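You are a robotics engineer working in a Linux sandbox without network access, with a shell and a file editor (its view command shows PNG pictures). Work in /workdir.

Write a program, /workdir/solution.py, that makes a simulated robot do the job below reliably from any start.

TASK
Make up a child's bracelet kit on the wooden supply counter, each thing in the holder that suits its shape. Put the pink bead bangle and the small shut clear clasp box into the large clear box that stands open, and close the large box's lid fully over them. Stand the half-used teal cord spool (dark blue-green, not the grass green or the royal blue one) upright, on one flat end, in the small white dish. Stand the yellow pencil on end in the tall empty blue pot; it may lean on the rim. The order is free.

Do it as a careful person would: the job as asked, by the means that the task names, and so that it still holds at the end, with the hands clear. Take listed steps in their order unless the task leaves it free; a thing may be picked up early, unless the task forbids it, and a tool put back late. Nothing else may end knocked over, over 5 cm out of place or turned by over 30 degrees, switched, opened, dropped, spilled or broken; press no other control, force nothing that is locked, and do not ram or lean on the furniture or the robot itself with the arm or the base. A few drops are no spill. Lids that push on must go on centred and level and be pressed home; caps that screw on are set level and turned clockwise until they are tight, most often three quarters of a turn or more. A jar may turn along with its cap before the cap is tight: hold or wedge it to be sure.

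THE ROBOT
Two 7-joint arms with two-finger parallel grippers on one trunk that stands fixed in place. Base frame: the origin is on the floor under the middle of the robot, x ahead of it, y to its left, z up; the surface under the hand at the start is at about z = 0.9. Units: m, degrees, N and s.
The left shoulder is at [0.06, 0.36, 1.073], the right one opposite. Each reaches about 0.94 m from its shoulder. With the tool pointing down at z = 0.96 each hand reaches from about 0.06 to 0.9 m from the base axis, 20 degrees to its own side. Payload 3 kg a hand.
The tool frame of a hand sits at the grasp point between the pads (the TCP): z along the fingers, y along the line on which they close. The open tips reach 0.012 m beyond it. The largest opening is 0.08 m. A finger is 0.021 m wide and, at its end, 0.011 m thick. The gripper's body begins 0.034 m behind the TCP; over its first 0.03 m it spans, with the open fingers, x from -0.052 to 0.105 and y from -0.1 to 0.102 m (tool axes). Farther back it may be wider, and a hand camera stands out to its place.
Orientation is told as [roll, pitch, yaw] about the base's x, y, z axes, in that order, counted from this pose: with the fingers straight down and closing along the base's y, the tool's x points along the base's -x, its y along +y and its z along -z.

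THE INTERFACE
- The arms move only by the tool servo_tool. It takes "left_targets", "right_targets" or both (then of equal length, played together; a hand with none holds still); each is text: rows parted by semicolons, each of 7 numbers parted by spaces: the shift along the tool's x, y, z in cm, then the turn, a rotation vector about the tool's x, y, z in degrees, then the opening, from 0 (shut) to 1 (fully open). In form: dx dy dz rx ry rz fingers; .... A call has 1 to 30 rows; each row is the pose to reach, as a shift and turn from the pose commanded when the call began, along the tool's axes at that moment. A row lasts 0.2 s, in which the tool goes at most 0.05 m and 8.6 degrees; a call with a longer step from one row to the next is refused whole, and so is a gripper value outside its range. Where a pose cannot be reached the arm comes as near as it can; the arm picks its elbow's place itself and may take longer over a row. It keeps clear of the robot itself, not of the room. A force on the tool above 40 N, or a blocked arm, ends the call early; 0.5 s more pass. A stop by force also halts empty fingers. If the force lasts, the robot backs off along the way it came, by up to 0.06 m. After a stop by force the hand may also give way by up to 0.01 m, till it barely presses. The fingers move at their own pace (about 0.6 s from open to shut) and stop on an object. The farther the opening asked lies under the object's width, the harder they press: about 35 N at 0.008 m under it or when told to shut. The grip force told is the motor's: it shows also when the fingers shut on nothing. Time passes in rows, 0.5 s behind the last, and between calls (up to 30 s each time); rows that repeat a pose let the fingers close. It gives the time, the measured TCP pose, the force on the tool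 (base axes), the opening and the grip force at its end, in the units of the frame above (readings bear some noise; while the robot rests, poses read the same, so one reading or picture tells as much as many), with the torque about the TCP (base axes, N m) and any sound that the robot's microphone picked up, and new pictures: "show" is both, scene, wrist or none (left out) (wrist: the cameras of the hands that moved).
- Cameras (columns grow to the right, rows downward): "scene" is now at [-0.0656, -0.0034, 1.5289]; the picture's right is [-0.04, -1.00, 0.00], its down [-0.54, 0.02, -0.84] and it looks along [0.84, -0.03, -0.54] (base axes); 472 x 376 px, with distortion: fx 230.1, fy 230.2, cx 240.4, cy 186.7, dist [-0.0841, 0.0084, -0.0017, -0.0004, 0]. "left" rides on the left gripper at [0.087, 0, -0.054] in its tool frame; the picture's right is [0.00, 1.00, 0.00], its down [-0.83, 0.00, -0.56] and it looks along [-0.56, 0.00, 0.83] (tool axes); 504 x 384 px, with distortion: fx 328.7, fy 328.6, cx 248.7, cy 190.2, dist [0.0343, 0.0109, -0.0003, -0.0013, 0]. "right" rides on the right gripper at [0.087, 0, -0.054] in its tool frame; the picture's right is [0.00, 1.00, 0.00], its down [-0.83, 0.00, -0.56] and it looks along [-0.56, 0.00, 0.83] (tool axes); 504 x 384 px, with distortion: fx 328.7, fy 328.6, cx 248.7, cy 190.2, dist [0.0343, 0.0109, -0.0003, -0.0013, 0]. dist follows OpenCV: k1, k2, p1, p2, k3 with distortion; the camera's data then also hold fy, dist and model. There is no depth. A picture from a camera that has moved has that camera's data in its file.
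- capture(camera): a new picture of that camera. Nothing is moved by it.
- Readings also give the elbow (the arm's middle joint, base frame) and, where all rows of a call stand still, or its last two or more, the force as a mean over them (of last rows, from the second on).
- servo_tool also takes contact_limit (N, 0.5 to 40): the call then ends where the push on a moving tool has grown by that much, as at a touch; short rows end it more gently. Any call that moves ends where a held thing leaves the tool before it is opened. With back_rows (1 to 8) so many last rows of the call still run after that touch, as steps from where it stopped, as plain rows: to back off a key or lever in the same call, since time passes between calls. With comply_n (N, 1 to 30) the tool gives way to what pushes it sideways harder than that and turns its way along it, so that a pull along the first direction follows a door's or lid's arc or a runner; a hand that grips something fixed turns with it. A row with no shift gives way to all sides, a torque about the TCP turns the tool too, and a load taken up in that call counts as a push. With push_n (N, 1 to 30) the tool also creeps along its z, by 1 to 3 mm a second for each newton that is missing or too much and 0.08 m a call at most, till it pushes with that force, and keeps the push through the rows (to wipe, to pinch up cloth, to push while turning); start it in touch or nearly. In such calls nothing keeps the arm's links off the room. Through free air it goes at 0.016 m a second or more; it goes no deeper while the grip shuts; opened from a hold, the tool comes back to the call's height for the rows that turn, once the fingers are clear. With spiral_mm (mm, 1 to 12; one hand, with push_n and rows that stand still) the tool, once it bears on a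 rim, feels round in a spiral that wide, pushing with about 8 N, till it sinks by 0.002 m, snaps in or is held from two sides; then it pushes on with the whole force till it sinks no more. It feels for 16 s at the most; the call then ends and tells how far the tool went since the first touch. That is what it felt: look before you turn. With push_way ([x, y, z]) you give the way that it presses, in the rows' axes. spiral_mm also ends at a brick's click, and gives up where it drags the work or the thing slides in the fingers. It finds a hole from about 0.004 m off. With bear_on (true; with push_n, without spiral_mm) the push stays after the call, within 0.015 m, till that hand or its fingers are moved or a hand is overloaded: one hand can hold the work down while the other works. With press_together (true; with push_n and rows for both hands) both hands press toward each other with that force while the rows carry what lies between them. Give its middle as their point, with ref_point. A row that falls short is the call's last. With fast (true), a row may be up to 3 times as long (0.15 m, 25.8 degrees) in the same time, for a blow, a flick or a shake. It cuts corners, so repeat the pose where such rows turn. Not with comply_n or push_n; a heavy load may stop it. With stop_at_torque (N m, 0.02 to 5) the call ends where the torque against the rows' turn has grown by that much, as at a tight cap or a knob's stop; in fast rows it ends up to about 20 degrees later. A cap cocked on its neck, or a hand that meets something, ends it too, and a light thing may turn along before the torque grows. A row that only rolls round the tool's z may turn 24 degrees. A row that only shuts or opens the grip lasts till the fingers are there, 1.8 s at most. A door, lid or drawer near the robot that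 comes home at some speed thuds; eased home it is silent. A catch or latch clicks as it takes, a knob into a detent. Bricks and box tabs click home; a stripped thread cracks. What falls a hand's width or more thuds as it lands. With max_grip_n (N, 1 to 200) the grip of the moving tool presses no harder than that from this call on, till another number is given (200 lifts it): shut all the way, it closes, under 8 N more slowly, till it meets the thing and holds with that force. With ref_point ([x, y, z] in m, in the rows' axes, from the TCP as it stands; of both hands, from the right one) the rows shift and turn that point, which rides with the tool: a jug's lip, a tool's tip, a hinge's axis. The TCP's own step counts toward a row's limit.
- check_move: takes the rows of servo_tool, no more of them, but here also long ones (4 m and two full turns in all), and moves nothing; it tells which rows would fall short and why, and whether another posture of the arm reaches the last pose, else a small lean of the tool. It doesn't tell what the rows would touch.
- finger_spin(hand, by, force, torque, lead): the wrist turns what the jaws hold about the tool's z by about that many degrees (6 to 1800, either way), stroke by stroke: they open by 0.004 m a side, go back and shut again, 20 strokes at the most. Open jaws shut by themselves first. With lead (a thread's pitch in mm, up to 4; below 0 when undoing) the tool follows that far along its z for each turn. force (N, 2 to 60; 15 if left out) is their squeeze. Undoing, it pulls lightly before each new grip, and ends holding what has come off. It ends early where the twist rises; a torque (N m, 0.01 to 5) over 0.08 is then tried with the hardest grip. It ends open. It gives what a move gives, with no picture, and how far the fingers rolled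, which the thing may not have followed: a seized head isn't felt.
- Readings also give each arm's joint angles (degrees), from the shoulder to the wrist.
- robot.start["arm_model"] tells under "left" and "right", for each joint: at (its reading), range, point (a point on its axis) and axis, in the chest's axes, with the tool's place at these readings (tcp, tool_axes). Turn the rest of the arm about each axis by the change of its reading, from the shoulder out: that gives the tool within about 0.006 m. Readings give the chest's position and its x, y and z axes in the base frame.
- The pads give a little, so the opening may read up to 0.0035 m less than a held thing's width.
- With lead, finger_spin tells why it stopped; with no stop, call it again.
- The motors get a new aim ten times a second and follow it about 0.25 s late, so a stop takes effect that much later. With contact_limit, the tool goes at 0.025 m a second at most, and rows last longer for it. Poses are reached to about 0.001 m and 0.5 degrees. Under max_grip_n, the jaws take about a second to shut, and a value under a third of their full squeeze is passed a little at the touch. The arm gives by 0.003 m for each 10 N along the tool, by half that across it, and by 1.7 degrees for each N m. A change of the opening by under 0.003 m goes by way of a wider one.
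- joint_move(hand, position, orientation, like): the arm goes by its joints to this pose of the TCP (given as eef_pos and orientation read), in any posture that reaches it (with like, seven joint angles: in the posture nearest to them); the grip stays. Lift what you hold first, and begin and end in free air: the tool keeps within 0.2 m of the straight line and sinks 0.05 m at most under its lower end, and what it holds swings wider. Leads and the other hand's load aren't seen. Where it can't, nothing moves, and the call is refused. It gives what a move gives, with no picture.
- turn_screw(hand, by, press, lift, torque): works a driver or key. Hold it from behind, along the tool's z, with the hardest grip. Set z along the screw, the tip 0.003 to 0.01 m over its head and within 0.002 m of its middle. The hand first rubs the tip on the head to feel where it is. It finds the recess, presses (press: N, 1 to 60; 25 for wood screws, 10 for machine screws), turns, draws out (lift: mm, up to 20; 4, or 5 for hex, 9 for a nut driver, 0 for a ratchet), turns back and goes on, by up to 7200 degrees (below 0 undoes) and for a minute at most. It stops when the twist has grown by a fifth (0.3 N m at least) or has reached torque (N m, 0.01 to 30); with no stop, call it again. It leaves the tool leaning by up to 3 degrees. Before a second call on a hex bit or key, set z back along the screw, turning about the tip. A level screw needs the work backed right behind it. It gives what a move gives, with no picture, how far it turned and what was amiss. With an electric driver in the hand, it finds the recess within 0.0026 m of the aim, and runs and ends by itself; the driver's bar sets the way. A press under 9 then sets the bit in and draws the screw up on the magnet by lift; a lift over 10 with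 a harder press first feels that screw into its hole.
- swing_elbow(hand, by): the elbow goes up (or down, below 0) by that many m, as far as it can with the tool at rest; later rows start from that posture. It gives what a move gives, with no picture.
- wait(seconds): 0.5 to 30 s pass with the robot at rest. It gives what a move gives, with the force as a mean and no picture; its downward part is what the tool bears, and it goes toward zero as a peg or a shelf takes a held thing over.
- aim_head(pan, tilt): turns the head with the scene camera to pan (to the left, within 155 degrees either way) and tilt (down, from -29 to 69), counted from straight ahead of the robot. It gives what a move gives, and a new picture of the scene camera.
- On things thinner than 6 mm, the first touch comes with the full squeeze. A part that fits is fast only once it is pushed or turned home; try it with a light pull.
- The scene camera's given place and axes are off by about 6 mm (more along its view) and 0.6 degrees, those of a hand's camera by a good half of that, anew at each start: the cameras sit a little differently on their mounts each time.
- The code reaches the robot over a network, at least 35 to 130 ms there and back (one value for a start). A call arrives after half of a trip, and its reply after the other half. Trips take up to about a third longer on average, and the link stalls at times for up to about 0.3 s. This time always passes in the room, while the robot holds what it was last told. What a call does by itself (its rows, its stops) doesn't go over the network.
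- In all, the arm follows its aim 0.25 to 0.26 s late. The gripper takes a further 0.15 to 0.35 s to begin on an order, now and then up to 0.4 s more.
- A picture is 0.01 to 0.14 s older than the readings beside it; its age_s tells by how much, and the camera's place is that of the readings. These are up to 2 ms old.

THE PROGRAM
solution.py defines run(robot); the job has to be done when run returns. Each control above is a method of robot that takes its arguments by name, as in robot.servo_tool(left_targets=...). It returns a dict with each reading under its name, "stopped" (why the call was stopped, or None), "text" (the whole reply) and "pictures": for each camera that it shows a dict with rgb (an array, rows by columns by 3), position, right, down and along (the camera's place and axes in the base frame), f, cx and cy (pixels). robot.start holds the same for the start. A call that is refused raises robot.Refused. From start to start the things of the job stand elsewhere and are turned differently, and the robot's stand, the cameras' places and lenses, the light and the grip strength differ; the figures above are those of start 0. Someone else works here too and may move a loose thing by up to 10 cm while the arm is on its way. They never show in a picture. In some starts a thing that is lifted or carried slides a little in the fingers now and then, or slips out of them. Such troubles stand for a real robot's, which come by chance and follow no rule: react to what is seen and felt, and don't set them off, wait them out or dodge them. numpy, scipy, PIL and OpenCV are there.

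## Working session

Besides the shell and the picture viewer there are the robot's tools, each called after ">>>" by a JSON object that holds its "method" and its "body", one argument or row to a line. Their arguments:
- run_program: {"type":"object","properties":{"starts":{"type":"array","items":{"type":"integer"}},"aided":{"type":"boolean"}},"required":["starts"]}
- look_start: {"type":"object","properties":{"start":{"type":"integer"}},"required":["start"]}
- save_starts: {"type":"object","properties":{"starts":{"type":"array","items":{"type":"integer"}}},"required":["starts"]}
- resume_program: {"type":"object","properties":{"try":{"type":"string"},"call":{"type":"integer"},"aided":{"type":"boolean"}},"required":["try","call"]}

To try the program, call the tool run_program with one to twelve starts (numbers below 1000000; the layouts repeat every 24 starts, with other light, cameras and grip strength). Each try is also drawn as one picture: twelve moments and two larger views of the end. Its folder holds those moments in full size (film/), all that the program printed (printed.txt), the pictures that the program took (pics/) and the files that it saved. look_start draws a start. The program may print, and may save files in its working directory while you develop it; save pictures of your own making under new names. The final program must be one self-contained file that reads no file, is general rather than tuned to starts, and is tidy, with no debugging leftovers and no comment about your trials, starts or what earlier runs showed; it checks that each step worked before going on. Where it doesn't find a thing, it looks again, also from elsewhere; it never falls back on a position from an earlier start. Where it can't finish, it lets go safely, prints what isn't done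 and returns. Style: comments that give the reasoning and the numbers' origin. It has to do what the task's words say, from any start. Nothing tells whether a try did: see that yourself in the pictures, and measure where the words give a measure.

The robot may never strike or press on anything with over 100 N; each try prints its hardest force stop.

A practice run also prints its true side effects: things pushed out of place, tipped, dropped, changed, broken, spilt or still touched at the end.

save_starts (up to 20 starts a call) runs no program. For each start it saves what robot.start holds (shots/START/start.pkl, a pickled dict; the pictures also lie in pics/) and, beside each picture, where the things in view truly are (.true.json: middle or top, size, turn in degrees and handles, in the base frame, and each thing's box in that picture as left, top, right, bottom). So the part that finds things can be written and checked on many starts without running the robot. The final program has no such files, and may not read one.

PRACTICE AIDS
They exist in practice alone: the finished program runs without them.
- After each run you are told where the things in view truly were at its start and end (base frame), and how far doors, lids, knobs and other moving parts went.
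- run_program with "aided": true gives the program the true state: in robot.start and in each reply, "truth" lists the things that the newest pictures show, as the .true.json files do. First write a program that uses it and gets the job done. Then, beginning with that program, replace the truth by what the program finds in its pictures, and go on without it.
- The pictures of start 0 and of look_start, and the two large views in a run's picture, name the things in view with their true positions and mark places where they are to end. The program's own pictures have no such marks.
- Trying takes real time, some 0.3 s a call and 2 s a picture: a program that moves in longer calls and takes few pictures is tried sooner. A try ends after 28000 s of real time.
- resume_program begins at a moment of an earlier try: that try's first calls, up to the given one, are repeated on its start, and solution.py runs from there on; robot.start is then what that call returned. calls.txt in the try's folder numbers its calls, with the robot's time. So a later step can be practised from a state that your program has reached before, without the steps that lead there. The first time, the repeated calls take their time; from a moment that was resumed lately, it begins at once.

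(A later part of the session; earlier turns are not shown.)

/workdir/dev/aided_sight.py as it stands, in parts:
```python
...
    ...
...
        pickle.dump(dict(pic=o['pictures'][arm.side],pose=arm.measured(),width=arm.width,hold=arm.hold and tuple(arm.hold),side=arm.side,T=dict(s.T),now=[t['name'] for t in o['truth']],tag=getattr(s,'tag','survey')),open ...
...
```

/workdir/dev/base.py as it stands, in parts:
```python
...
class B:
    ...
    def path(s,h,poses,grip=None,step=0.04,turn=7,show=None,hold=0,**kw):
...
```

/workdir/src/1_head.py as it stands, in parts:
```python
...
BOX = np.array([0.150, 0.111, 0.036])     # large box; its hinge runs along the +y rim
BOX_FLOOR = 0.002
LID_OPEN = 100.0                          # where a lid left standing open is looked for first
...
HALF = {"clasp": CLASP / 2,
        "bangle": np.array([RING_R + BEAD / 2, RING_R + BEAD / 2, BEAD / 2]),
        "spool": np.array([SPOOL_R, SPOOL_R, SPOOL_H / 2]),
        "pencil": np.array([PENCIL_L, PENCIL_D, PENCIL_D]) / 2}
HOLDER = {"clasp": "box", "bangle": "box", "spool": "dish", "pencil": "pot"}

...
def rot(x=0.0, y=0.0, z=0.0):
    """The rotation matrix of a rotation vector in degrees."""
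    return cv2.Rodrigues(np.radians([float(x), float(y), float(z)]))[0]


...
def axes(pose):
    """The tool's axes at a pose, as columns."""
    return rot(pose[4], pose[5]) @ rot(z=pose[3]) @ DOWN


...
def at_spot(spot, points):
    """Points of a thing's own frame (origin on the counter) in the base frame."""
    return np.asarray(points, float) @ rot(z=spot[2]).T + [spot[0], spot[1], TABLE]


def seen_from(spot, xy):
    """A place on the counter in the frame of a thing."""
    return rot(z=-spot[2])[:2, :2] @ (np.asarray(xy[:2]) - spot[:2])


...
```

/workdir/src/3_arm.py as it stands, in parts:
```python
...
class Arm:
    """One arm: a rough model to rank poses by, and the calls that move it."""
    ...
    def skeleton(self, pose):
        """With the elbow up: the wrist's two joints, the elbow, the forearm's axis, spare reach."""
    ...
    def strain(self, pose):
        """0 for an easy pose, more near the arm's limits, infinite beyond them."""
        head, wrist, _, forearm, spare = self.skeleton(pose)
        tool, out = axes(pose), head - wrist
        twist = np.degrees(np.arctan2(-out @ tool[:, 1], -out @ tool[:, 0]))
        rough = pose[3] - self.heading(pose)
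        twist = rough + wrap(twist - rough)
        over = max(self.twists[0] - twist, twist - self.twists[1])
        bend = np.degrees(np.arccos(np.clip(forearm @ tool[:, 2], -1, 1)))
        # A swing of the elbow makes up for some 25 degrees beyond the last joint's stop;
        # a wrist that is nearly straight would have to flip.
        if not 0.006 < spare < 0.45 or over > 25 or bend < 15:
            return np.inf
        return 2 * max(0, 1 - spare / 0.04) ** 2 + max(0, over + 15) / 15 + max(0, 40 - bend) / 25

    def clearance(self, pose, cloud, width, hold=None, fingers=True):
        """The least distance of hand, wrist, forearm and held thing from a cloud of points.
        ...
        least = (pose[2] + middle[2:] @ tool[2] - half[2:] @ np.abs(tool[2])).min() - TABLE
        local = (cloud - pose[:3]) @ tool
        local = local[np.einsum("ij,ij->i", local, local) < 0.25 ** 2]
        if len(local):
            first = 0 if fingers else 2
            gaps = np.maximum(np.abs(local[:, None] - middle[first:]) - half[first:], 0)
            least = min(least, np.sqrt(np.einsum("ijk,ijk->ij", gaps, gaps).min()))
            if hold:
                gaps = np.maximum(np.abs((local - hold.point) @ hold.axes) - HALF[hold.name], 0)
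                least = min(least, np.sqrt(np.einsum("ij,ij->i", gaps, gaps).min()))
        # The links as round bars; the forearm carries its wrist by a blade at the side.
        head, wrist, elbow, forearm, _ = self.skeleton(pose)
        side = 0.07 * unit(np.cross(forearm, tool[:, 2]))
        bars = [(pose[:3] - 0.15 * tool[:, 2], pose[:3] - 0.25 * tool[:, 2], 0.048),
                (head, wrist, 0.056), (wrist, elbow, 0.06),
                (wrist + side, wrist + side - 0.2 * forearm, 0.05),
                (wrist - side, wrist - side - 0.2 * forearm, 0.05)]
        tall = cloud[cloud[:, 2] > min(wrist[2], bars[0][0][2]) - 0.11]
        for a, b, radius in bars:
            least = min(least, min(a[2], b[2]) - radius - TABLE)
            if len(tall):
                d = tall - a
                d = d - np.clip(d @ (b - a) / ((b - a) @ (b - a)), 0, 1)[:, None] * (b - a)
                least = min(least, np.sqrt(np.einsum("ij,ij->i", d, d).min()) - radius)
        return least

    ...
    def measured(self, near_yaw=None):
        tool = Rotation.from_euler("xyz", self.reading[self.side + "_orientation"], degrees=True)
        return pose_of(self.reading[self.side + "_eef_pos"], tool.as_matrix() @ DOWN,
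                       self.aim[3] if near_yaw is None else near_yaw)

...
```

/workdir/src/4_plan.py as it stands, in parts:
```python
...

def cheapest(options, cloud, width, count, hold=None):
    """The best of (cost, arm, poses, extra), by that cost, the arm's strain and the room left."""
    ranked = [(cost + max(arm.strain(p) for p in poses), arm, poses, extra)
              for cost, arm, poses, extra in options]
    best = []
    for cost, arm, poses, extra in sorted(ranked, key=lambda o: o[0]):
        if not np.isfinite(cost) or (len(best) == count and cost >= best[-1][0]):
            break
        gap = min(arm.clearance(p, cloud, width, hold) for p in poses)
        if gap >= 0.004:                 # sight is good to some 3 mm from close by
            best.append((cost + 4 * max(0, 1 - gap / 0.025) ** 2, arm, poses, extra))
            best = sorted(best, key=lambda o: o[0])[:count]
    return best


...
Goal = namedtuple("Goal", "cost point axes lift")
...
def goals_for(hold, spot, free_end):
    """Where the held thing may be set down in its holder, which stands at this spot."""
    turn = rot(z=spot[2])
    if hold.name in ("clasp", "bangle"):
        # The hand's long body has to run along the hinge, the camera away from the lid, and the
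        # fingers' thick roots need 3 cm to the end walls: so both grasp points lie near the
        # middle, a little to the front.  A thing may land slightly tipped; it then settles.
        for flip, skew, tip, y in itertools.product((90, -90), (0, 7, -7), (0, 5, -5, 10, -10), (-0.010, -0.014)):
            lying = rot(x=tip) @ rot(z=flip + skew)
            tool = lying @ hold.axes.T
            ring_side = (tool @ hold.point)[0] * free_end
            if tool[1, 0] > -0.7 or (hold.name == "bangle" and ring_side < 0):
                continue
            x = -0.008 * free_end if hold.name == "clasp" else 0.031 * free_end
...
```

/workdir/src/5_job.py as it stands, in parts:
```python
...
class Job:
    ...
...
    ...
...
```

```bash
            point = at_spot(spot, [x, y, BOX_FLOOR + np.abs(lying[2]) @ HALF[hold.name]])
            yield Goal(abs(skew) / 12 + abs(tip) / 10 + 30 * (-0.010 - y), point, turn @ lying, 0.075)
    elif hold.name == "spool":
        point = at_spot(spot, [0, 0, DISH_FLOOR + SPOOL_H / 2])
        for yaw in range(0, 360, 12):
            yield Goal(0, point, rot(z=yaw), 0.075)
    else:
        # Leaning 15 degrees toward the nearest piece of the rim and 7 mm short of it: let go,
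        # it only nods onto the rim, and stands too steep for its foot to slide away.
        for toward, spin in itertools.product(range(0, 360, 45), range(0, 360, 20)):
            standing = rot(z=toward) @ rot(y=15) @ rot(z=spin) @ rot(y=90)
            foot = at_spot((*spot[:2], toward), [0.018, 0, 0.004])
            slant = np.degrees(np.arccos(-(standing @ hold.axes.T)[2, 2]))
            if slant < 85:
                yield Goal(slant / 60, foot - standing[:, 0] * PENCIL_L / 2, standing, POT_H + 0.02)

E
cat > src/5_job.py <<'E'

# ------------------------------------------------------------------------------ the job

Plan = namedtuple("Plan", "arm grip pose aside")
NAMES = {"clasp": "the clasp box is not in the large box", "bangle": "the bangle is not in the large box",
         "lid": "the large box is not shut", "spool": "the spool does not stand in the dish",
         "pencil": "the pencil does not stand in the pot"}


class Job:
    def __init__(self, robot):
        self.robot = robot
        self.arms = [Arm(robot, "right"), Arm(robot, "left")]
        self.sight = Sight(robot)
        self.at = self.sight.at

    # ---- the room

    def cloud(self, without=()):
        """Points on all that is known to stand on the counter."""
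        parts = [np.array([[0.0, 0.0, 0.0]])]
        held = [arm.hold.name for arm in self.arms if arm.hold]
        for name, spot in self.at.items():
            if name in without or name in held:
                continue
            if name == "pencil" and self.is_done("pencil"):
                parts.append(at_spot(self.at["pot"], tube(POT_R, POT_R + 0.03, 0.065, POT_H)))
            else:
                parts.append(at_spot(spot, BODIES[name]))
        if "box" in self.at and "lid" not in without:
            parts.append(at_spot(self.at["box"], lid_points(self.sight.lid)))
        return np.vstack(parts)

    def is_done(self, step):
        """Whether the step holds, by what was last seen."""
        if step == "lid":
            return "box" in self.at and self.sight.lid < 3
        if step not in self.at or HOLDER[step] not in self.at:
            return False
        x, y = seen_from(self.at[HOLDER[step]], self.at[step])
        if HOLDER[step] == "box":
            return abs(x) < 0.056 and abs(y) < 0.036
        return np.hypot(x, y) < (0.016 if step == "spool" else POT_R)

    def free_end(self):
        """The end of the large box (+1 or -1 along its x) that is left for the bangle."""
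        for name, sign in (("clasp", -1), ("bangle", 1)):
            if self.is_done(name):
                return sign if seen_from(self.at["box"], self.at[name])[0] > 0 else -sign
        return -1

    # ---- moving about

    def travel(self, arm, pose, opening=None):
        """Goes to a pose by a clear way; tells whether it arrived."""
        width = max(arm.width, opening or 0)
        way = find_route(arm, arm.aim, pose, self.cloud(), width, arm.hold)
        return bool(way) and arm.move(way, opening, step=0.025 if arm.hold else 0.035)

    def park(self, arm):
        """Draws an arm back beside the trunk, high up and off the counter."""
        pose = np.array([0.34, np.copysign(0.42, arm.shoulder[1]), TABLE + 0.35, 0, 0, 0])
        return np.linalg.norm(arm.aim[:3] - pose[:3]) < 0.02 or self.travel(arm, pose)

    def use(self, arm):
        for other in self.arms:
            if other is not arm and not other.hold:
                self.park(other)

    def look(self, arm, *names):
        return self.sight.look(arm, names)

    def survey(self, names):
        views = []
        for arm in self.arms:
            if arm.hold:
                continue
            self.use(arm)
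            side = np.sign(arm.shoulder[1])
            for x, y in ((0.42, 0.40), (0.55, 0.40), (0.58, 0.14), (0.42, 0.14)) if side < 0 else ((0.42, 0.30), (0.56, 0.24), (0.46, 0.04)):
                if self.travel(arm, np.array([x, side * y, TABLE + 0.35, 0, 0, 0]), OPENING):
                    views.append(self.sight.take(arm))
        return self.sight.find(views, names)

    # ---- planning

    def places(self, arm, hold, goals, width, cloud, count):
        """The best (cost, arm, [pose above, pose of release], goal) for a held thing."""
        options = []
        for goal in goals:
            tool = goal.axes @ hold.axes.T
            for pose in arm.poses(goal.point - tool @ hold.point, tool):
                options.append((goal.cost, arm, [shifted(pose, goal.lift * UP), pose], goal))
        return cheapest(options, cloud, width + 0.006, count)

    def goals(self, hold, aside):
        if not aside:
            return list(goals_for(hold, self.at[HOLDER[hold.name]], self.free_end()))
        # A stop on the way, on bare wood in easy reach and well off all else.
        others, goals = self.cloud([hold.name])[:, :2], []
        holder = self.at[HOLDER[hold.name]][:2]
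        for x, y in itertools.product(np.arange(0.5, 0.76, 0.04), np.arange(-0.44, 0.33, 0.04)):
            room = np.hypot(*(others - [x, y]).T).min()
            if room > HALF[hold.name][0] + 0.035 and self.sight.is_bare(x, y, HALF[hold.name][0] + 0.03):
                goals.append((20 * max(0, 0.13 - room) + 4 * np.hypot(x - holder[0], y - holder[1]), x, y))
        return [Goal(cost, np.array([x, y, TABLE + HALF[hold.name][2]]), rot(z=yaw), 0.05)
                for cost, x, y in sorted(goals)[:8] for yaw in range(0, 360, 45)]

    def plan(self, name, aside):
        """The best hand and grip to bring a thing to its holder, or to a stop on the way."""
        cloud, kinds = self.cloud([name]), {}
        for grip in grips_for(name, self.at[name]):
            for arm in self.arms:
                kind = (arm.side, *np.round(grip.hold.point, 4), *np.round(grip.hold.axes, 2).ravel())
                for pose in arm.poses(grip.point, grip.tool):
                    kinds.setdefault(kind, []).append((grip.cost, arm, [backed(pose, 0.08), pose], grip))
        pairs = []
        for options in kinds.values():
            arm, grip = options[0][1], options[0][3]
            takes = cheapest(options, cloud, grip.opening, 4)
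            puts = takes and self.places(arm, grip.hold, self.goals(grip.hold, aside), grip.width, cloud, 4)
            for (cost, _, take, grip), (more, _, put, _) in itertools.product(takes, puts):
                turning = abs(take[1][3] - put[1][3]) / 150 + abs(take[1][3] - arm.aim[3]) / 500
                pairs.append((cost + more + turning, arm, grip, take, put))
        for cost, arm, grip, take, put in sorted(pairs, key=lambda p: p[0])[:25]:
            lifted = shifted(take[1], 0.035 * UP)
            there = find_route(arm, arm.aim, take[0], self.cloud(), grip.opening)
            carry = there and find_route(arm, lifted, put[0], cloud, grip.width, grip.hold)
            if carry:
                self.use(arm)
                if arm.reaches(there + [take[1], lifted] + carry + [put[1]]):
                    log('plan', name, aside, arm.side, round(cost, 2), take[1], put[1], 'carry', [round(p[2], 2) for p in carry])
                    return Plan(arm, grip, take[1], aside)
                log('check_move refuses', take[1], put[1])
        return None

    # ---- picking up and setting down

    def pick(self, name, plan):
        """Grips a thing and lifts it; tells whether it is held."""
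        arm, grip, pose = plan.arm, plan.grip, plan.pose
        planned = self.at[name].copy()
        if not self.travel(arm, backed(pose, 0.08), grip.opening):
            return False
        # Someone may move the thing while the arm is on its way: it is looked at from 8 cm
        # and again with the fingertips just over it.  If it has gone far, the plan is void.
        for distance in (0.03, None):
            if not self.look(arm, name):
                return False
            now = self.at[name]
            if np.hypot(*(now - planned)[:2]) > 0.015 or abs(wrap(now[2] - planned[2])) > 12:
                return False
            pose = following(plan.pose, planned, now)
            if distance and not arm.move([backed(pose, distance)], step=0.02):
                return False
        arm.move([backed(pose, 0.022)], rest=0)
        if name == "spool":
            blocked = arm.feel(pose)
        else:
            # Flat things need the tips right down on the counter, which is felt for.
            met = arm.feel(backed(pose, -0.006))
            blocked = met and arm.aim[2] > pose[2] + 0.003
            if not blocked:
                pose[2] = arm.aim[2] + 0.001 if met else arm.aim[2]
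                arm.move([pose], rest=0)
        if not blocked:
            arm.set_fingers(0.0, max_grip_n=grip.force)
            log('grip', name, arm.width, arm.measured(), pose)
            # The pads give by up to 3.5 mm.
            if -0.0045 < arm.width - grip.width < 0.0045:
                arm.hold = grip.hold
                arm.move([shifted(pose, 0.035 * UP)], step=0.015)
                if self.still_holds(arm, grip.width):
                    return True
            arm.set_fingers(grip.opening)
        arm.move([backed(pose, 0.08)], step=0.02)
        self.look(arm, name)
        return False

    def still_holds(self, arm, width):
        if arm.hold and arm.width < width - 0.005:
            print(f"The {arm.hold.name} slipped out of the fingers.")
            self.at.pop(arm.hold.name, None)
            arm.hold = None
        return bool(arm.hold)

    def put(self, name, plan):
        """Brings the held thing to its place and lets go; tells whether it got there."""
        arm, width, holder = plan.arm, plan.grip.width, HOLDER[name]
        for attempt in range(6):
            aside = plan.aside or attempt >= 4
            cloud = self.cloud()
            options = self.places(arm, arm.hold, self.goals(arm.hold, aside), width, cloud, 8)
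            for _, _, (above, pose), goal in sorted(options, key=lambda o: o[0] + abs(o[2][1][3] - arm.aim[3]) / 150):
                way = find_route(arm, arm.aim, above, cloud, width, arm.hold)
                if way and arm.reaches(way + [pose]):
                    break
            else:
                continue
            arrived = arm.move(way, step=0.025)
            if not self.still_holds(arm, width):
                return False
            if not arrived:
                continue
            if not aside:
                planned = self.at[holder].copy()
                if not self.look(arm, holder):
                    continue
                now = self.at[holder]
                if np.hypot(*(now - planned)[:2]) > 0.012 or abs(wrap(now[2] - planned[2])) > 6:
                    continue
                above, pose = following(above, planned, now), following(pose, planned, now)
            arm.move([above, shifted(pose, 0.045 * UP)], step=0.02, rest=0)
            met = arm.feel(shifted(pose, -0.004 * UP))
            if not self.still_holds(arm, width):
                return False
            log('down', name, met, arm.aim, pose)
            if arm.aim[2] > pose[2] + 0.014:
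                arm.move([above], step=0.02)
                continue
            arm.move([shifted(arm.aim, 0.001 * UP)], rest=0)
            pose = arm.aim
            arm.set_fingers(min(arm.width + (0.008 if name != 'pencil' else 0.03), OPENING))
            arm.hold = None
            if name == "pencil" and not aside:
                arm.move([backed(pose, 0.06)], step=0.015)
            else:
                arm.move([shifted(pose, 0.022 * UP)], step=0.01, rest=0)
                if name == "clasp" and not aside:
                    self.push_clasp(arm, pose)
                arm.move([shifted(above, 0.0 * UP)], step=0.02)
            self.look(arm, name)
            return True
        return False

    def push_clasp(self, arm, pose):
        """Slides the clasp box along to the end of the large box, to make room for the bangle."""
        box = self.at["box"]
        way = -self.free_end() * rot(z=box[2])[:, 0]
        middle = shifted(pose, -seen_from(box, pose)[0] * rot(z=box[2])[:, 0] + 0.003 * UP)
        behind = shifted(middle, -0.035 * way)
        arm.move([shifted(behind, 0.02 * UP)], 0.0, rest=2)
        if not arm.feel(behind):
            arm.feel(shifted(middle, 0.011 * way), 4.0)
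        arm.move([shifted(arm.aim, -0.005 * way)], rest=0)

    def bring(self, name):
        for attempt in range(8):
            missing = [n for n in (name, HOLDER[name]) if n not in self.at]
            if missing and not self.survey(missing):
                continue
            if self.is_done(name):
                return True
            plan = self.plan(name, False) or self.plan(name, True)
            if not plan:
                return False
            if self.pick(name, plan):
                self.put(name, plan)
        return self.is_done(name)

    # ---- the lid

    def shut_lid(self):
        """Tips the lid over with the shut fingers, follows it down and presses it home."""
        box, start = self.at["box"], self.sight.lid + 12
        angles = np.linspace(start, 10, int(start / 12) + 2)
        cloud, options = self.cloud(["lid"]), []
        for arm, x, yaw, lean in itertools.product(self.arms, (0, 0.035, -0.035), range(0, 360, 30), (0, 15, 28, 38)):
            tool = rot(z=arm.heading(box)) @ rot(y=-lean) @ rot(z=yaw) @ DOWN
            tips = [at_spot(box, on_lid(x, 0.092, a, 0.016)) for a in angles]
            for first in arm.poses(tips[0] - TIP * tool[:, 2], tool):
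                poses = [shifted(first, tip - tips[0]) for tip in tips]
                options.append((lean / 20 + 10 * abs(x) + abs(first[3] - arm.aim[3]) / 200, arm,
                                [shifted(first, 0.05 * UP), first, poses[len(poses) // 2], poses[-1]], poses))
        for _, arm, (above, *_), poses in cheapest(options, cloud, 0.0, 40):
            # Only the fingers may touch the lid as it turns.
            gap = min(arm.clearance(p, at_spot(box, lid_points(min(a, self.sight.lid))), 0.0, fingers=False)
                      for p, a in zip(poses, angles))
            way = gap > 0.012 and find_route(arm, arm.aim, above, self.cloud(), OPENING)
            if way:
                self.use(arm)
                if arm.reaches(way + poses):
                    break
        else:
            return False
        log('lid', arm.side, poses[0], gap)
        arm.move(way, 0.0)
        self.look(arm, "box")
        arm.move([poses[0]], step=0.02)
        arm.move(poses[1:], step=0.02, rest=0)
        arm.feel(shifted(poses[-1], -0.04 * UP), 6.0)
        log('pressed', arm.aim)
        arm.move([backed(arm.aim, 0.1)], OPENING)
        self.look(arm, "box")
        return self.is_done("lid")

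    def work(self):
        self.survey(list(BODIES))
        for step in ("clasp", "bangle", "lid", "spool", "pencil"):
            ok = self.shut_lid() if step == "lid" else self.bring(step)
            log('STEP', step, ok)
        for arm in self.arms:
            self.park(arm)


def run(robot):
    Job(robot).work()
E
cat > dev/aided_sight.py <<'E'

import pickle, time
np.set_printoptions(precision=3, suppress=True, linewidth=200)
def log(*a): print(*a)
TN={'box':'card box','clasp':'clasp box','bangle':'bead bangle','spool':'half-used cord spool','dish':'sorting dish','pencil':'pencil','pot':'spare tool pot'}
class Sight:
    def __init__(s,robot):
        s.robot=robot; s.at={}; s.lid=100; s.T={}; s.n=0; s.upd(robot.start)
    def upd(s,o):
        for t in o['truth']: s.T[t['name']]=t
    def take(s,arm):
        o=s.robot.capture(camera=arm.side); s.upd(o)
        pickle.dump(dict(pic=o['pictures'][arm.side],pose=arm.measured(),width=arm.width,hold=arm.hold and tuple(arm.hold),side=arm.side,T=dict(s.T),now=[t['name'] for t in o['truth']],tag=getattr(s,'tag','survey')),open('v%02d.pkl'%s.n,'wb')); s.n+=1
    def set(s,n):
        if n in TN:
            t=s.T[TN[n]]; old=s.at.get(n)
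            s.at[n]=np.array([*t['centre'][:2],t['yaw'] if n in('box','clasp','pencil') else 0])
            if old is not None and np.hypot(*(old-s.at[n])[:2])>0.004: log('  moved',n,old,s.at[n],t['tilt'],t['foot_top_z'])
            if n=='box': s.lid=s.T['card box lid']['now']
    def look(s,arm,names):
        s.tag=names; s.take(arm); s.tag='survey'
        for n in names: s.set(n)
        return True
    def find(s,views,names):
        for n in names: s.set(n)
        b=np.array(s.T['spray bottle']['centre'][:2]); s.off=b-[0.82,-0.34]
        s.at['bottle']=np.array([*b,10]); s.at['jar']=np.array([*(s.off+[0.8,0.21]),0]); s.at['lamp']=np.array([*(s.off+[0.87,-0.71]),0])
        return True
    def is_bare(s,x,y,r):
        x,y=x-s.off[0],y-s.off[1]
        return x>0.41+r and -0.47+r<y<0.36-r
E
cat > dev/build.sh <<'E'
cd /workdir
if [ "$1" = aided ]; then cat src/1_head.py dev/aided_sight.py src/3_arm.py src/4_plan.py src/5_job.py > solution.py; fi
python3 -c "import ast;ast.parse(open('solution.py').read())"
E
bash dev/build.sh aided; python3 - <<'E'
import sys,pickle,numpy as np
sys.path.insert(0,'/workdir'); import solution as S
class R: pass
r=R(); r.start=pickle.load(open('/workdir/shots/0/start.pkl','rb'))
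for side in('left','right'):
    a=S.Arm(r,side); print(a.shoulder,a.upper,a.fore,a.length,a.offset,a.twists,a.aim); print(a.skeleton(a.aim),r.start[side+'_elbow'],a.strain(a.aim))
    p=a.aim; head,wrist,_,f,_=a.skeleton(p); t=S.axes(p); out=head-wrist
    print(np.degrees(np.arctan2(-out@t[:,1],-out@t[:,0])),p[3]-a.heading(p),r.start[side+'_joint angles'],np.degrees(np.arccos(f@t[:,2])))
q=np.array([.5,0,1,200,10,-20.]); print(S.pose_of(q[:3],S.axes(q),180))
E
```

```text
[0.06  0.36  1.073] 0.3265634088504099 0.392737749649814 0.20700777 0.0880229151309434 [np.float64(-209.0), np.float64(119.0)] [ 0.469  0.124  1.26   0.     0.    -0.   ]
(array([0.469, 0.124, 1.467]), array([0.393, 0.168, 1.467]), array([0.058, 0.361, 1.399]), array([ 0.866, -0.499, -0.034]), np.float64(0.16874135919080835)) [0.0512, 0.3504, 1.3991] 0.0
29.967499046448484 29.96749904644848 [19.9, -15.3, 8.5, 107.3, 2.2, 87.8, 28.0] 88.04473048436225
[ 0.06  -0.36   1.073] 0.3265420340476858 0.39281905503679426 0.20700000000000002 0.08803294837729791 [np.float64(-119.0), np.float64(209.0)] [ 0.583 -0.322  1.329  0.     0.    -0.   ]
(array([ 0.583, -0.322,  1.536]), array([ 0.495, -0.329,  1.536]), array([ 0.13 , -0.355,  1.392]), array([0.983, 0.071, 0.168]), np.float64(0.08329068036600284)) [0.1319, -0.3557, 1.3923] 0.0
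-4.136247927657536 -4.1362479276575375 [4.4, -2.1, -0.3, 82.7, 0.0, 99.4, 4.2] 99.69189666028086
[  0.5   0.    1.  200.   10.  -20. ]
```

```bash
cd /workdir; cat > dev/offplan.py <<'E'
import sys,pickle,json,time,numpy as np
sys.path.insert(0,'/workdir'); import solution as S
np.set_printoptions(precision=2,suppress=True,linewidth=200)
TN={'box':'card box','clasp':'clasp box','bangle':'bead bangle','spool':'half-used cord spool','dish':'sorting dish','pencil':'pencil','pot':'spare tool pot'}
OFF={0:(0,0),1:(.05,0),2:(0,-.05),3:(.05,0),4:(0,0),5:(.05,.05),6:(.05,0),7:(0,0),8:(.05,0),9:(.1,0),10:(.05,0),11:(.1,0),12:(0,0),13:(.05,0),14:(.05,0),15:(.1,0),16:(.1,0),17:(0,.05),18:(.05,.05),19:(.05,-.05),20:(0,.05),21:(.05,0),22:(0,0),23:(.05,-.05)}
class R: pass
S.Arm.reaches=lambda s,p:True
S.Job.use=lambda s,a:None
S.log=lambda *a:print('   ',*a)
def job(s):
    r=R(); r.start=pickle.load(open(f'/workdir/shots/{s}/start.pkl','rb')); th={}
    for c in ['scene','left','right']:
        for t in json.load(open(f'/workdir/shots/{s}/pics/000_{c}.true.json'))['things']: th[t['name']]=t
    r.start['truth']=list(th.values())
    j=S.Job(r); off=np.array(OFF[s])
    for n,t in TN.items(): j.at[n]=np.array([*th[t]['centre'][:2],th[t]['yaw'] if n in('box','clasp','pencil') else 0])
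    j.at['bottle']=np.array([*(off+[.82,-.34]),10]); j.at['jar']=np.array([*(off+[0.8,0.21]),0]); j.at['lamp']=np.array([*(off+[0.87,-0.71]),0])
    j.sight.off=off; j.sight.lid=100
    j.sight.is_bare=lambda x,y,r: x-off[0]>0.41+r and -0.47+r<y-off[1]<0.36-r
    for a in j.arms: a.aim=np.array([0.42,np.copysign(.3,a.shoulder[1]),1.25,0,0,0])
    return j
if __name__=='__main__':
  for s in map(int,sys.argv[1:]):
    j=job(s); print(s)
    for n in ('clasp','bangle','spool','pencil'):
        t=time.time(); p=j.plan(n,False) or j.plan(n,True)
        if not p: print('    NO PLAN',n)
        if time.time()-t>4: print('     t=%.1f'%(time.time()-t))
        h=j.at[S.HOLDER[n]]
        j.at[n]=np.array([*S.at_spot(h,[{'clasp':.045,'bangle':-.03}.get(n,0),0,0])[:2],h[2]+90])
        if n=='bangle': j.sight.lid=0
E
(OMP_NUM_THREADS=1 python3 dev/offplan.py $(seq 0 11) > /tmp/a.txt 2>&1 &) ; OMP_NUM_THREADS=1 python3 dev/offplan.py $(seq 12 23) > /tmp/b.txt 2>&1; sleep 15; cat /tmp/a.txt /tmp/b.txt | sed 's/np.float64//g; s/  */ /g; s/plan //; s/False//'
```

```text
0
 clasp  right 1.53 [ 0.49 -0.42 0.91 -37. 0. 0. ] [ 0.6 -0.17 0.91 -81. 0. 0. ] carry [(1.1), (1.1), (0.99)]
 t=5.6
 bangle  left 2.75 [ 0.42 -0.3 0.91 -90. 0. 0. ] [ 0.61 -0.17 0.92 -81. 0. 0. ] carry [(1.1), (1.1), (0.99)]
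 spool True right 2.03 [ 0.61 0.18 0.94 90. 22. -0. ] [ 0.62 0.04 0.94 90. 22. -0. ] carry [(0.99)]
 pencil  left 2.42 [ 0.49 0.08 0.92 -103. 23.38 -5.4 ] [ 0.67 0.3 1.04 -90.23 -66.7 19.17] carry [(1.1), (1.17)]
1
 clasp True left 1.21 [ 0.58 -0.2 0.91 -31. 0. 0. ] [ 0.74 0.08 0.91 -45. 0. 0. ] carry [(0.99), (0.99), (0.96)]
 t=13.1
 bangle True right 1.05 [ 0.63 -0.36 0.91 45. 0. 0. ] [ 0.72 -0.34 0.91 45. 0. 0. ] carry [(0.96)]
 spool True right 0.69 [ 0.57 -0.05 0.94 0. 0. 0. ] [0.66 0.04 0.94 0. 0. 0. ] carry [(0.99)]
 pencil  left 2.47 [ 0.48 0.15 0.92 -107. 22.95 -7.02] [ 0.63 0.28 1.04 -89.77 -66.7 -19.17] carry [(1.19), (1.19), (1.17)]
2
 clasp  right 1.4 [ 0.65 -0.39 0.91 61. 0. 0. ] [ 0.55 -0.02 0.91 115. 0. 0. ] carry [(0.99)]
 t=4.1
 bangle  right 2.99 [ 0.74 -0.21 0.91 45. 0. 0. ] [ 0.54 -0.02 0.92 115. 0. 0. ] carry [(0.99), (0.99)]
 spool True right 0.85 [ 0.68 0.06 0.94 45. 0. 0. ] [ 0.66 -0.2 0.94 45. 0. 0. ] carry [(1.02), (1.02), (0.99)]
 pencil  left 2.44 [ 0.45 0.14 0.92 -105. 23.18 -6.21] [ 0.73 0.26 1.04 -90.23 -66.7 19.17] carry [(1.19), (1.19), (1.17)]
3
 clasp  right 1.67 [ 0.65 -0.35 0.91 -55. 0. 0. ] [ 0.76 -0.11 0.91 41. 0. 0. ] carry [(0.99)]
 bangle  right 2.91 [ 0.57 -0.37 0.91 75. 0. 0. ] [ 0.75 -0.1 0.92 41. 0. 0. ] carry [(0.99)]
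 spool True right 0.89 [ 0.51 -0.01 0.94 0. 0. 0. ] [0.62 0.04 0.94 0. 0. 0. ] carry [(0.99)]
 pencil  left 2.39 [ 0.48 0.09 0.92 -133. 17.55 -16.37] [ 0.51 0.37 1.04 -134.77 -60.72 33.61] carry [(1.14), (1.17)]
4
 clasp True right 2.33 [ 0.67 -0.17 0.92 -53. 12.78 9.63] [ 0.62 -0.21 0.92 -90. 16. -0. ] carry [(0.97)]
 t=5.5
 bangle  left 2.88 [ 0.44 -0.29 0.91 -135. 0. 0. ] [ 0.68 0.01 0.92 -108. 0. 0. ] carry [(1.1), (1.1), (0.99)]
 spool True left 1.98 [ 0.66 0.33 0.94 -180. 0. 0. ] [ 0.58 -0.16 0.94 -180. 0. 0. ] carry [(1.02), (1.02), (0.99)]
 pencil  left 2.89 [ 0.5 -0.02 0.92 -102. 23.48 -4.99] [ 0.56 0.35 1.04 -90.23 -66.7 19.17] carry [(1.19), (1.19), (1.17)]
5
 clasp  right 1.56 [ 0.66 -0.25 0.91 99. 0. 0. ] [ 0.73 -0.07 0.91 33. 0. 0. ] carry [(0.95), (0.99), (0.99)]
 bangle  right 3.03 [ 0.57 -0.19 0.91 90. 0. 0. ] [ 0.73 -0.07 0.92 33. 0. 0. ] carry [(0.99)]
 spool True left 1.39 [ 0.78 0.09 0.94 45. 0. 0. ] [ 0.54 -0. 0.94 45. 0. 0. ] carry [(1.02), (1.02), (0.99)]
 pencil  left 3.45 [ 0.53 0.2 0.91 13. 2.7 -11.69] [ 0.67 0.29 1.05 90. -63. 0. ] carry [(1.06), (1.18)]
6
 clasp  right 2.55 [ 0.59 -0.34 0.91 16. 0. 0. ] [ 0.72 -0.01 0.91 -89. 0. 0. ] carry [(1.1), (1.1), (0.99)]
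 bangle  right 3.86 [ 0.71 -0.37 0.91 0. 0. 0. ] [ 0.73 -0.01 0.92 -89. 0. 0. ] carry [(1.1), (1.1), (0.99)]
 spool True left 1.5 [ 0.69 0.17 0.94 45. 0. 0. ] [ 0.74 0.12 0.94 45. 0. 0. ] carry [(0.99)]
 pencil  left 3.34 [ 0.53 0.18 0.91 -46. -8.63 -8.34] [ 0.74 0.34 1.05 -90. 63. -0. ] carry [(1.14), (1.18)]
7
 clasp  right 1.59 [ 0.64 -0.41 0.91 68. 0. 0. ] [ 0.53 -0.16 0.91 24. 0. 0. ] carry [(0.99)]
 bangle  right 2.96 [ 0.57 -0.43 0.91 60. 0. 0. ] [ 0.53 -0.15 0.92 24. 0. 0. ] carry [(0.99), (0.99)]
 spool True right 0.91 [ 0.77 -0.09 0.94 0. 0. 0. ] [ 0.74 -0.08 0.94 0. 0. 0. ] carry [(0.99)]
 pencil  left 2.73 [ 0.46 0.11 0.92 -146. 13.42 -19.9 ] [ 0.56 0.36 1.04 -134.77 -60.72 33.61] carry [(1.1), (1.17)]
8
 clasp  right 1.79 [ 0.76 -0.25 0.91 -8. 0. 0. ] [ 0.6 -0.22 0.91 85. 0. 0. ] carry [(1.06), (1.06), (0.99)]
 bangle  right 2.79 [ 0.77 -0.4 0.91 45. 0. 0. ] [ 0.59 -0.22 0.92 85. 0. 0. ] carry [(0.99), (0.99)]
 spool True right 0.78 [ 0.61 -0.03 0.94 0. 0. 0. ] [ 0.7 -0.04 0.94 0. 0. 0. ] carry [(0.99)]
 pencil  right 3.38 [ 0.49 0.23 0.91 -47. -8.78 -8.18] [ 0.7 0.2 1.05 -90. 63. -0. ] carry [(1.1), (1.18)]
 t=4.2
9
 NO PLAN clasp
 bangle  right 3.67 [ 0.57 -0.3 0.91 15. 0. 0. ] [ 0.75 -0.32 0.92 182. 0. 0. ] carry [(1.1), (1.1), (0.99)]
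 spool True right 0.86 [ 0.72 -0. 0.94 0. 0. 0. ] [ 0.74 -0.08 0.94 0. 0. 0. ] carry [(0.99)]
 pencil  left 2.33 [ 0.57 0.07 0.92 -91. 24. -0.42] [ 0.63 0.22 1.04 -89.77 -66.7 -19.17] carry [(1.19), (1.19), (1.17)]
10
 clasp  right 2.68 [ 0.75 -0.42 0.92 84. 15.91 -1.67] [ 0.64 -0.23 0.92 119. 9.62 5.33] carry [(1.1), (1.1), (1.1), (1.0)]
 bangle  right 2.87 [ 0.55 -0.39 0.91 105. 0. 0. ] [ 0.63 -0.22 0.92 119. 0. 0. ] carry [(0.99), (0.99)]
 spool True left 1.18 [ 0.7 0.14 0.94 -30. 0. 0. ] [ 0.62 -0. 0.94 0. 0. 0. ] carry [(0.99)]
 pencil  left 2.37 [ 0.52 0.1 0.92 -97. 23.82 -2.92] [ 0.71 0.3 1.04 -90.23 -66.7 19.17] carry [(1.14), (1.17)]
11
 clasp True right 2.24 [ 0.69 -0.21 0.91 30. 0. 0. ] [ 0.62 -0.16 0.91 45. 0. 0. ] carry [(0.96)]
 bangle  right 2.51 [ 0.68 -0.37 0.91 -0. 0. 0. ] [ 0.79 -0.13 0.92 1. 0. 0. ] carry [(0.95), (0.99), (0.99)]
 spool True right 0.89 [ 0.61 0.09 0.94 45. 0. 0. ] [ 0.66 0.04 0.94 45. 0. 0. ] carry [(0.99)]
 pencil  left 2.39 [ 0.53 0.17 0.92 -97. 23.82 -2.92] [ 0.63 0.25 1.04 -89.77 -66.7 -19.17] carry [(1.19), (1.19), (1.17)]
12
 clasp True left 1.36 [ 0.56 -0.12 0.91 -89. -8. -0.14] [ 0.58 -0.2 0.91 -90. -8. 0. ] carry [(0.96)]
 t=18.9
 bangle  right 3.55 [ 0.56 -0.42 0.91 75. 0. 0. ] [ 0.8 -0.2 0.92 71. 0. 0. ] carry [(1.19), (1.19), (0.99)]
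 spool True right 0.77 [0.45 0.13 0.94 0. 0. 0. ] [ 0.58 -0.08 0.94 0. 0. 0. ] carry [(0.99)]
 pencil  left 3.97 [ 0.51 0.21 0.92 -75. -23.18 -6.21] [ 0.66 0.23 1.05 -90. 51. -0. ] carry [(1.25), (1.25), (1.18)]
13
 clasp  right 1.45 [ 0.57 -0.33 0.91 -46. 0. 0. ] [ 0.73 -0.19 0.91 6. 0. 0. ] carry [(0.95), (0.99), (0.99)]
 bangle  right 2.93 [ 0.51 -0.17 0.91 0. 0. 10. ] [ 0.72 -0.18 0.92 6. -1.05 9.95] carry [(0.99)]
 spool True left 0.8 [ 0.67 0.1 0.94 45. 0. 0. ] [ 0.54 -0.04 0.94 45. 0. 0. ] carry [(0.99)]
 pencil  left 2.53 [ 0.53 0.36 0.91 -101. -11.78 2.29] [ 0.7 0.3 1.05 -90. 63. -0. ] carry [(1.14), (1.18)]
14
 clasp  right 2.01 [ 0.6 -0.33 0.91 -97. 0. 0. ] [ 0.62 -0.06 0.91 -88. 0. 0. ] carry [(1.1), (1.1), (0.99)]
 t=4.5
 bangle  right 3.61 [ 0.69 -0.45 0.91 0. 0. 10. ] [ 0.63 -0.05 0.92 -88. 9.99 0.35] carry [(1.1), (1.1), (0.99)]
 spool True left 0.94 [ 0.71 0.15 0.94 45. 0. 0. ] [ 0.66 0.16 0.94 45. 0. 0. ] carry [(0.99)]
 pencil  left 2.38 [ 0.54 0.11 0.92 -78. 23.48 4.99] [ 0.68 0.35 1.04 -89.77 -66.7 -19.17] carry [(1.19), (1.19), (1.17)]
15
 clasp  right 1.51 [ 0.8 -0.54 0.91 29. 0. 0. ] [ 0.64 -0.23 0.91 -40. 0. 0. ] carry [(0.95), (0.99), (0.99)]
 bangle  right 3.15 [ 0.51 -0.44 0.91 -0. 0. 10. ] [ 0.64 -0.22 0.92 -40. 6.43 7.66] carry [(0.99), (0.99), (0.99)]
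 spool True right 0.78 [ 0.62 -0.01 0.94 0. 0. 0. ] [ 0.7 -0. 0.94 0. 0. 0. ] carry [(0.99)]
 pencil  left 2.38 [ 0.55 -0.05 0.92 -78. 23.48 4.99] [ 0.67 0.25 1.04 -89.77 -66.7 -19.17] carry [(1.19), (1.19), (1.17)]
16
 clasp  right 5.83 [ 0.79 -0.34 0.92 -61. -13.99 -7.76] [ 0.59 -0.11 0.92 83. 10.92 -1.34] carry [(0.99), (1.0), (1.0)]
 bangle  right 2.64 [ 0.61 -0.4 0.91 75. 0. 0. ] [ 0.58 -0.1 0.92 83. 0. 0. ] carry [(0.99)]
 spool True left 1.65 [ 0.84 0.13 0.94 30. 11. -19.05] [ 0.74 0.08 0.94 45. 15.56 -15.56] carry [(0.99)]
 pencil  left 4.41 [ 0.57 0.04 0.91 -69. 11.2 4.3 ] [ 0.65 0.34 1.04 -42.79 -68.48 -43.22] carry [(1.19), (1.19), (1.17)]
17
 clasp  right 1.44 [ 0.54 -0.35 0.91 33. 0. 0. ] [ 0.53 0.01 0.91 75. 0. 0. ] carry [(0.99)]
 bangle  right 2.58 [ 0.61 -0.21 0.91 75. 0. 0. ] [ 0.52 0.01 0.92 75. 0. 0. ] carry [(0.99), (0.99)]
 spool True left 1.08 [0.72 0.1 0.94 0. 0. 0. ] [ 0.7 -0.04 0.94 0. 0. 0. ] carry [(0.99)]
 pencil  left 2.39 [ 0.49 0.18 0.92 -72. 22.83 7.42] [ 0.58 0.39 1.04 -68.85 -60.94 -42.09] carry [(1.19), (1.19), (1.17)]
18
 clasp  right 3.03 [ 0.75 -0.13 0.91 170. 0. 0. ] [ 0.55 -0.16 0.91 -20. 0. 0. ] carry [(1.1), (1.1), (0.99)]
 bangle  right 2.59 [ 0.7 -0.36 0.91 -0. 0. 0. ] [ 0.56 -0.15 0.92 -20. 0. 0. ] carry [(1.1), (1.1), (0.99)]
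 spool True right 0.84 [ 0.54 0.01 0.94 45. 0. 0. ] [ 0.54 0.08 0.94 45. 0. 0. ] carry [(0.99)]
 pencil  left 2.49 [ 0.52 0.42 0.91 -97. -11.91 1.46] [ 0.64 0.33 1.05 -90. 63. -0. ] carry [(1.14), (1.18)]
19
 clasp  right 5.69 [ 0.72 -0.37 0.91 182. 0.28 -8. ] [ 0.56 -0.27 0.92 -19. 0.98 2.84] carry [(1.25), (1.25), (0.99)]
 bangle  right 3.01 [ 0.54 -0.5 0.91 -0. 0. 10. ] [ 0.56 -0.26 0.92 -19. 3.26 9.46] carry [(1.06), (1.06), (0.99)]
 spool True left 2.13 [ 0.82 0.07 0.94 30. 11. -19.05] [ 0.7 0.08 0.94 45. 15.56 -15.56] carry [(0.99)]
 pencil  left 2.37 [ 0.49 0.04 0.92 -97. 23.82 -2.92] [ 0.66 0.26 1.04 -90.23 -66.7 19.17] carry [(1.14), (1.17)]
20
 clasp True right 2.33 [ 0.73 -0.37 0.91 18. 0. 0. ] [ 0.66 -0.2 0.91 -45. 0. 0. ] carry [(0.95), (0.96), (0.96)]
 bangle  left 2.9 [ 0.52 -0.22 0.91 -225. 0. 0. ] [ 0.53 -0.05 0.92 -223. 0. 0. ] carry [(0.99), (0.99)]
 spool True left 0.69 [0.67 0.07 0.94 0. 0. 0. ] [0.66 0.12 0.94 0. 0. 0. ] carry [(0.99)]
 pencil  left 2.31 [ 0.46 0.12 0.92 -90. 24. -0. ] [ 0.59 0.38 1.04 -90.23 -66.7 19.17] carry [(1.14), (1.17)]
21
 clasp  right 4.51 [ 0.65 -0.3 0.92 156. 6.51 14.62] [ 0.74 -0.11 0.93 188. -0.84 5.94] carry [(1.1), (1.1), (1.0)]
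 bangle  right 3.18 [ 0.51 -0.24 0.91 180. 0. 10. ] [ 0.73 -0.12 0.92 188. -1.39 9.9 ] carry [(1.1), (1.1), (0.99)]
 spool True left 2.62 [ 0.84 0.03 0.94 -15. -5.69 -21.25] [ 0.58 0.16 0.94 45. 15.56 -15.56] carry [(0.98), (0.99), (0.99)]
 pencil  left 2.32 [ 0.57 -0. 0.92 -55. 19.66 13.77] [ 0.66 0.37 1.04 -45.23 -60.72 -33.61] carry [(1.19), (1.19), (1.17)]
22
 clasp  right 1.97 [ 0.76 -0.53 0.91 101. -7.85 -1.53] [ 0.66 -0.25 0.92 37. -1.81 2.4 ] carry [(0.95), (0.99), (0.99)]
 bangle  right 2.54 [ 0.64 -0.44 0.91 30. 0. 0. ] [ 0.65 -0.24 0.92 37. 0. 0. ] carry [(0.95), (0.99), (0.99)]
 spool True right 0.72 [ 0.52 -0.1 0.94 0. 0. 0. ] [ 0.66 -0. 0.94 0. 0. 0. ] carry [(0.99)]
 pencil  left 2.44 [ 0.5 0.01 0.92 -105. 23.18 -6.21] [ 0.62 0.29 1.04 -90.23 -66.7 19.17] carry [(1.14), (1.17)]
23
 clasp  right 1.72 [ 0.75 -0.55 0.91 -79. 0. 0. ] [ 0.54 -0.16 0.91 7. 0. 0. ] carry [(1.06), (1.06), (0.99)]
 bangle  right 3.12 [ 0.54 -0.34 0.91 60. 0. 0. ] [ 0.54 -0.15 0.92 7. 0. 0. ] carry [(0.99), (0.99)]
 spool True left 1.51 [ 0.78 0.03 0.94 0. 0. -12. ] [ 0.7 -0. 0.94 -0. 0. -12. ] carry [(0.99)]
 pencil  left 3.18 [ 0.59 0.05 0.92 41. -15.75 18.11] [ 0.71 0.25 1.04 -45.23 -60.72 -33.61] carry [(1.1), (1.17)]
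```

```bash
cd /workdir; python3 - <<'E'
import re
def sub(f,a,b,n=1):
    s=open(f).read(); assert s.count(a)>=1,(f,a); open(f,'w').write(s.replace(a,b))
sub('src/3_arm.py','''                gaps = np.maximum(np.abs((local - hold.point) @ hold.axes) - HALF[hold.name], 0)
''','''                offsets = np.abs((local - hold.point) @ hold.axes)
                if hold.name in ROUND:
                    offsets[:, 0], offsets[:, 1] = np.hypot(offsets[:, 0], offsets[:, 1]), 0
                gaps = np.maximum(offsets - HALF[hold.name], 0)
''')
sub('src/1_head.py','HOLDER = {','ROUND = ("bangle", "spool")\nHOLDER = {')
sub('src/3_arm.py','by a blade at the side.','by a blade on its inner side.')
sub('src/3_arm.py','side = 0.07 * unit','side = np.copysign(0.075, -self.shoulder[1]) * unit')
sub('src/3_arm.py',''',
                (wrist - side, wrist - side - 0.2 * forearm, 0.05)]''',']')
sub('src/3_arm.py','0.006 < spare','0.003 < spare')
sub('src/4_plan.py','def cheapest(options, cloud, width, count, hold=None):','def cheapest(options, cloud, width, count):')
sub('src/4_plan.py','arm.clearance(p, cloud, width, hold) for p in poses','arm.clearance(p, cloud, width) for p in poses')
s=open('src/4_plan.py').read()
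a=s.index('        for flip, skew, tip, y in'); b=s.index('    elif hold.name == "spool":\n        point = at_spot')
s=s[:a]+'''        for flip, skew, tip in itertools.product((90, -90), (0, 7, -7, 14, -14, 21, -21), (0, 4, -4, 8, -8, 12, -12)):
            lying = rot(x=tip) @ rot(z=flip + skew)
            tool = lying @ hold.axes.T
            if tool[1, 0] > -0.7 or (hold.name == "bangle" and (tool @ hold.point)[0] * free_end < 0):
                continue
            x = -0.008 * free_end if hold.name == "clasp" else 0.031 * free_end
            depth = HALF[hold.name][0] if hold.name in ROUND else np.abs(lying[1]) @ HALF[hold.name]
            for spare, fall, more in ((0.010, 0.0, 0.0), (0.006, 0.0, 0.3), (0.006, 0.01, 1.5), (0.014, 0.01, 1.5)):
                z = BOX_FLOOR + fall + np.abs(lying[2]) @ HALF[hold.name]
                yield Goal(abs(skew) / 14 + abs(tip) / 10 + more, at_spot(spot, [x, depth + spare - BOX_INNER, z]),
                           turn @ lying, 0.055 - fall)
'''+s[b:]
open('src/4_plan.py','w').write(s)
sub('src/1_head.py','BOX_FLOOR = 0.002','BOX_FLOOR, BOX_INNER = 0.002, 0.0535       # its floor; from its middle to the long walls')
sub('src/5_job.py','''        return -1

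''','''        shoulder = min((arm.shoulder for arm in self.arms), key=lambda s: abs(s[1] - self.at["box"][1]))
        return 1 if seen_from(self.at["box"], shoulder)[0] > 0 else -1

''')
sub('src/5_job.py',"round(cost, 2), take[1], put[1], 'carry', [round(p[2], 2) for p in carry])","round(cost, 1), take[1], put[1], 'h %.2f' % max(p[2] for p in carry), 'gap', [int(1000*min(arm.clearance(p, cloud, w) for p in ps)) for ps, w in ((take, grip.opening), (put, grip.width+0.006))], 'spare', [int(1000*min(arm.skeleton(p)[4] for p in ps)) for ps in (take, put)])")
E
bash dev/build.sh aided; python3 - <<'E'
import sys,pickle,numpy as np
sys.path.insert(0,'/workdir'); import solution as S
class R: pass
r=R(); r.start=pickle.load(open('/workdir/shots/9/start.pkl','rb'))
a=S.Arm(r,'right'); a.reading={'right_eef_pos':[0.8001,-0.5223,1.2988],'right_orientation':[-3.2,-20,-12]}; print(a.skeleton(a.measured())[4])
E
(OMP_NUM_THREADS=1 python3 dev/offplan.py 1 4 9 11 15 > /tmp/a.txt 2>&1 &) ; OMP_NUM_THREADS=1 python3 dev/offplan.py 12 16 19 20 21 > /tmp/b.txt 2>&1; sleep 15; cat /tmp/a.txt /tmp/b.txt | sed 's/np.float64//g; s/  */ /g; s/plan //; s/False//'
```

```text
4.520901106475073e-06
12
 clasp  right 3.2 [ 0.56 -0.12 0.91 91. 0. 0. ] [ 0.81 -0.2 0.91 64. 0. 0. ] h 1.19 gap [47, 8] spare [236, 27]
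 t=27.2
 bangle  right 3.4 [ 0.56 -0.42 0.91 75. 0. 0. ] [ 0.8 -0.2 0.92 71. 0. 0. ] h 1.19 gap [47, 4] spare [286, 40]
 spool True right 0.8 [0.45 0.13 0.94 0. 0. 0. ] [ 0.58 -0.08 0.94 0. 0. 0. ] h 0.99 gap [60, 76] spare [159, 201]
 pencil  left 4.0 [ 0.51 0.21 0.92 -75. -23.18 -6.21] [ 0.66 0.23 1.05 -90. 51. -0. ] h 1.25 gap [9, 25] spare [340, 74]
16
 clasp  right 5.9 [ 0.79 -0.34 0.92 -61. -13.99 -7.76] [ 0.59 -0.11 0.92 83. 11.91 -1.46] h 0.99 gap [5, 13] spare [97, 229]
 bangle  right 2.6 [ 0.61 -0.4 0.91 75. 0. 0. ] [ 0.58 -0.1 0.92 83. 0. 0. ] h 0.99 gap [47, 5] spare [243, 212]
 spool True left 1.6 [ 0.84 0.13 0.94 30. 11. -19.05] [ 0.74 0.08 0.94 45. 15.56 -15.56] h 0.99 gap [24, 27] spare [36, 86]
 pencil  left 4.4 [ 0.57 0.04 0.91 -69. 11.2 4.3 ] [ 0.65 0.34 1.04 -42.79 -68.48 -43.22] h 1.19 gap [11, 17] spare [137, 232]
19
 clasp  right 5.7 [ 0.72 -0.37 0.91 182. 0.28 -8. ] [ 0.57 -0.25 0.92 -19. 1.3 3.78] h 1.25 gap [5, 14] spare [173, 261]
 t=4.3
 bangle  right 3.2 [ 0.54 -0.5 0.91 -0. 0. 10. ] [ 0.56 -0.26 0.92 -19. 3.26 9.46] h 1.06 gap [43, 4] spare [236, 245]
 spool True left 2.1 [ 0.82 0.07 0.94 30. 11. -19.05] [ 0.7 0.08 0.94 45. 15.56 -15.56] h 0.99 gap [16, 38] spare [32, 119]
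 pencil  left 2.4 [ 0.49 0.04 0.92 -97. 23.82 -2.92] [ 0.66 0.26 1.04 -90.23 -66.7 19.17] h 1.17 gap [33, 19] spare [187, 90]
20
 clasp True right 2.3 [ 0.73 -0.37 0.91 18. 0. 0. ] [ 0.66 -0.2 0.91 -45. 0. 0. ] h 0.96 gap [22, 32] spare [119, 177]
 bangle  left 2.9 [ 0.52 -0.22 0.91 -225. 0. 0. ] [ 0.53 -0.05 0.92 -223. 0. 0. ] h 0.99 gap [38, 5] spare [51, 170]
 t=5.5
 spool True left 0.7 [0.67 0.07 0.94 0. 0. 0. ] [0.66 0.12 0.94 0. 0. 0. ] h 0.99 gap [33, 51] spare [116, 147]
 pencil  left 2.3 [ 0.46 0.12 0.92 -90. 24. -0. ] [ 0.59 0.38 1.04 -90.23 -66.7 19.17] h 1.17 gap [33, 19] spare [249, 119]
21
 clasp  right 4.3 [ 0.65 -0.3 0.92 156. 6.51 14.62] [ 0.74 -0.11 0.92 188. -1.11 7.92] h 1.10 gap [10, 15] spare [122, 43]
 bangle  right 3.2 [ 0.51 -0.24 0.91 180. 0. 10. ] [ 0.73 -0.12 0.92 188. -1.39 9.9 ] h 1.10 gap [24, 5] spare [266, 47]
 t=4.6
 spool True left 2.6 [ 0.84 0.03 0.94 -15. -5.69 -21.25] [ 0.58 0.16 0.94 45. 15.56 -15.56] h 0.99 gap [28, 32] spare [28, 255]
 pencil  left 2.3 [ 0.57 -0. 0.92 -55. 19.66 13.77] [ 0.66 0.37 1.04 -45.23 -60.72 -33.61] h 1.19 gap [31, 19] spare [52, 206]
```

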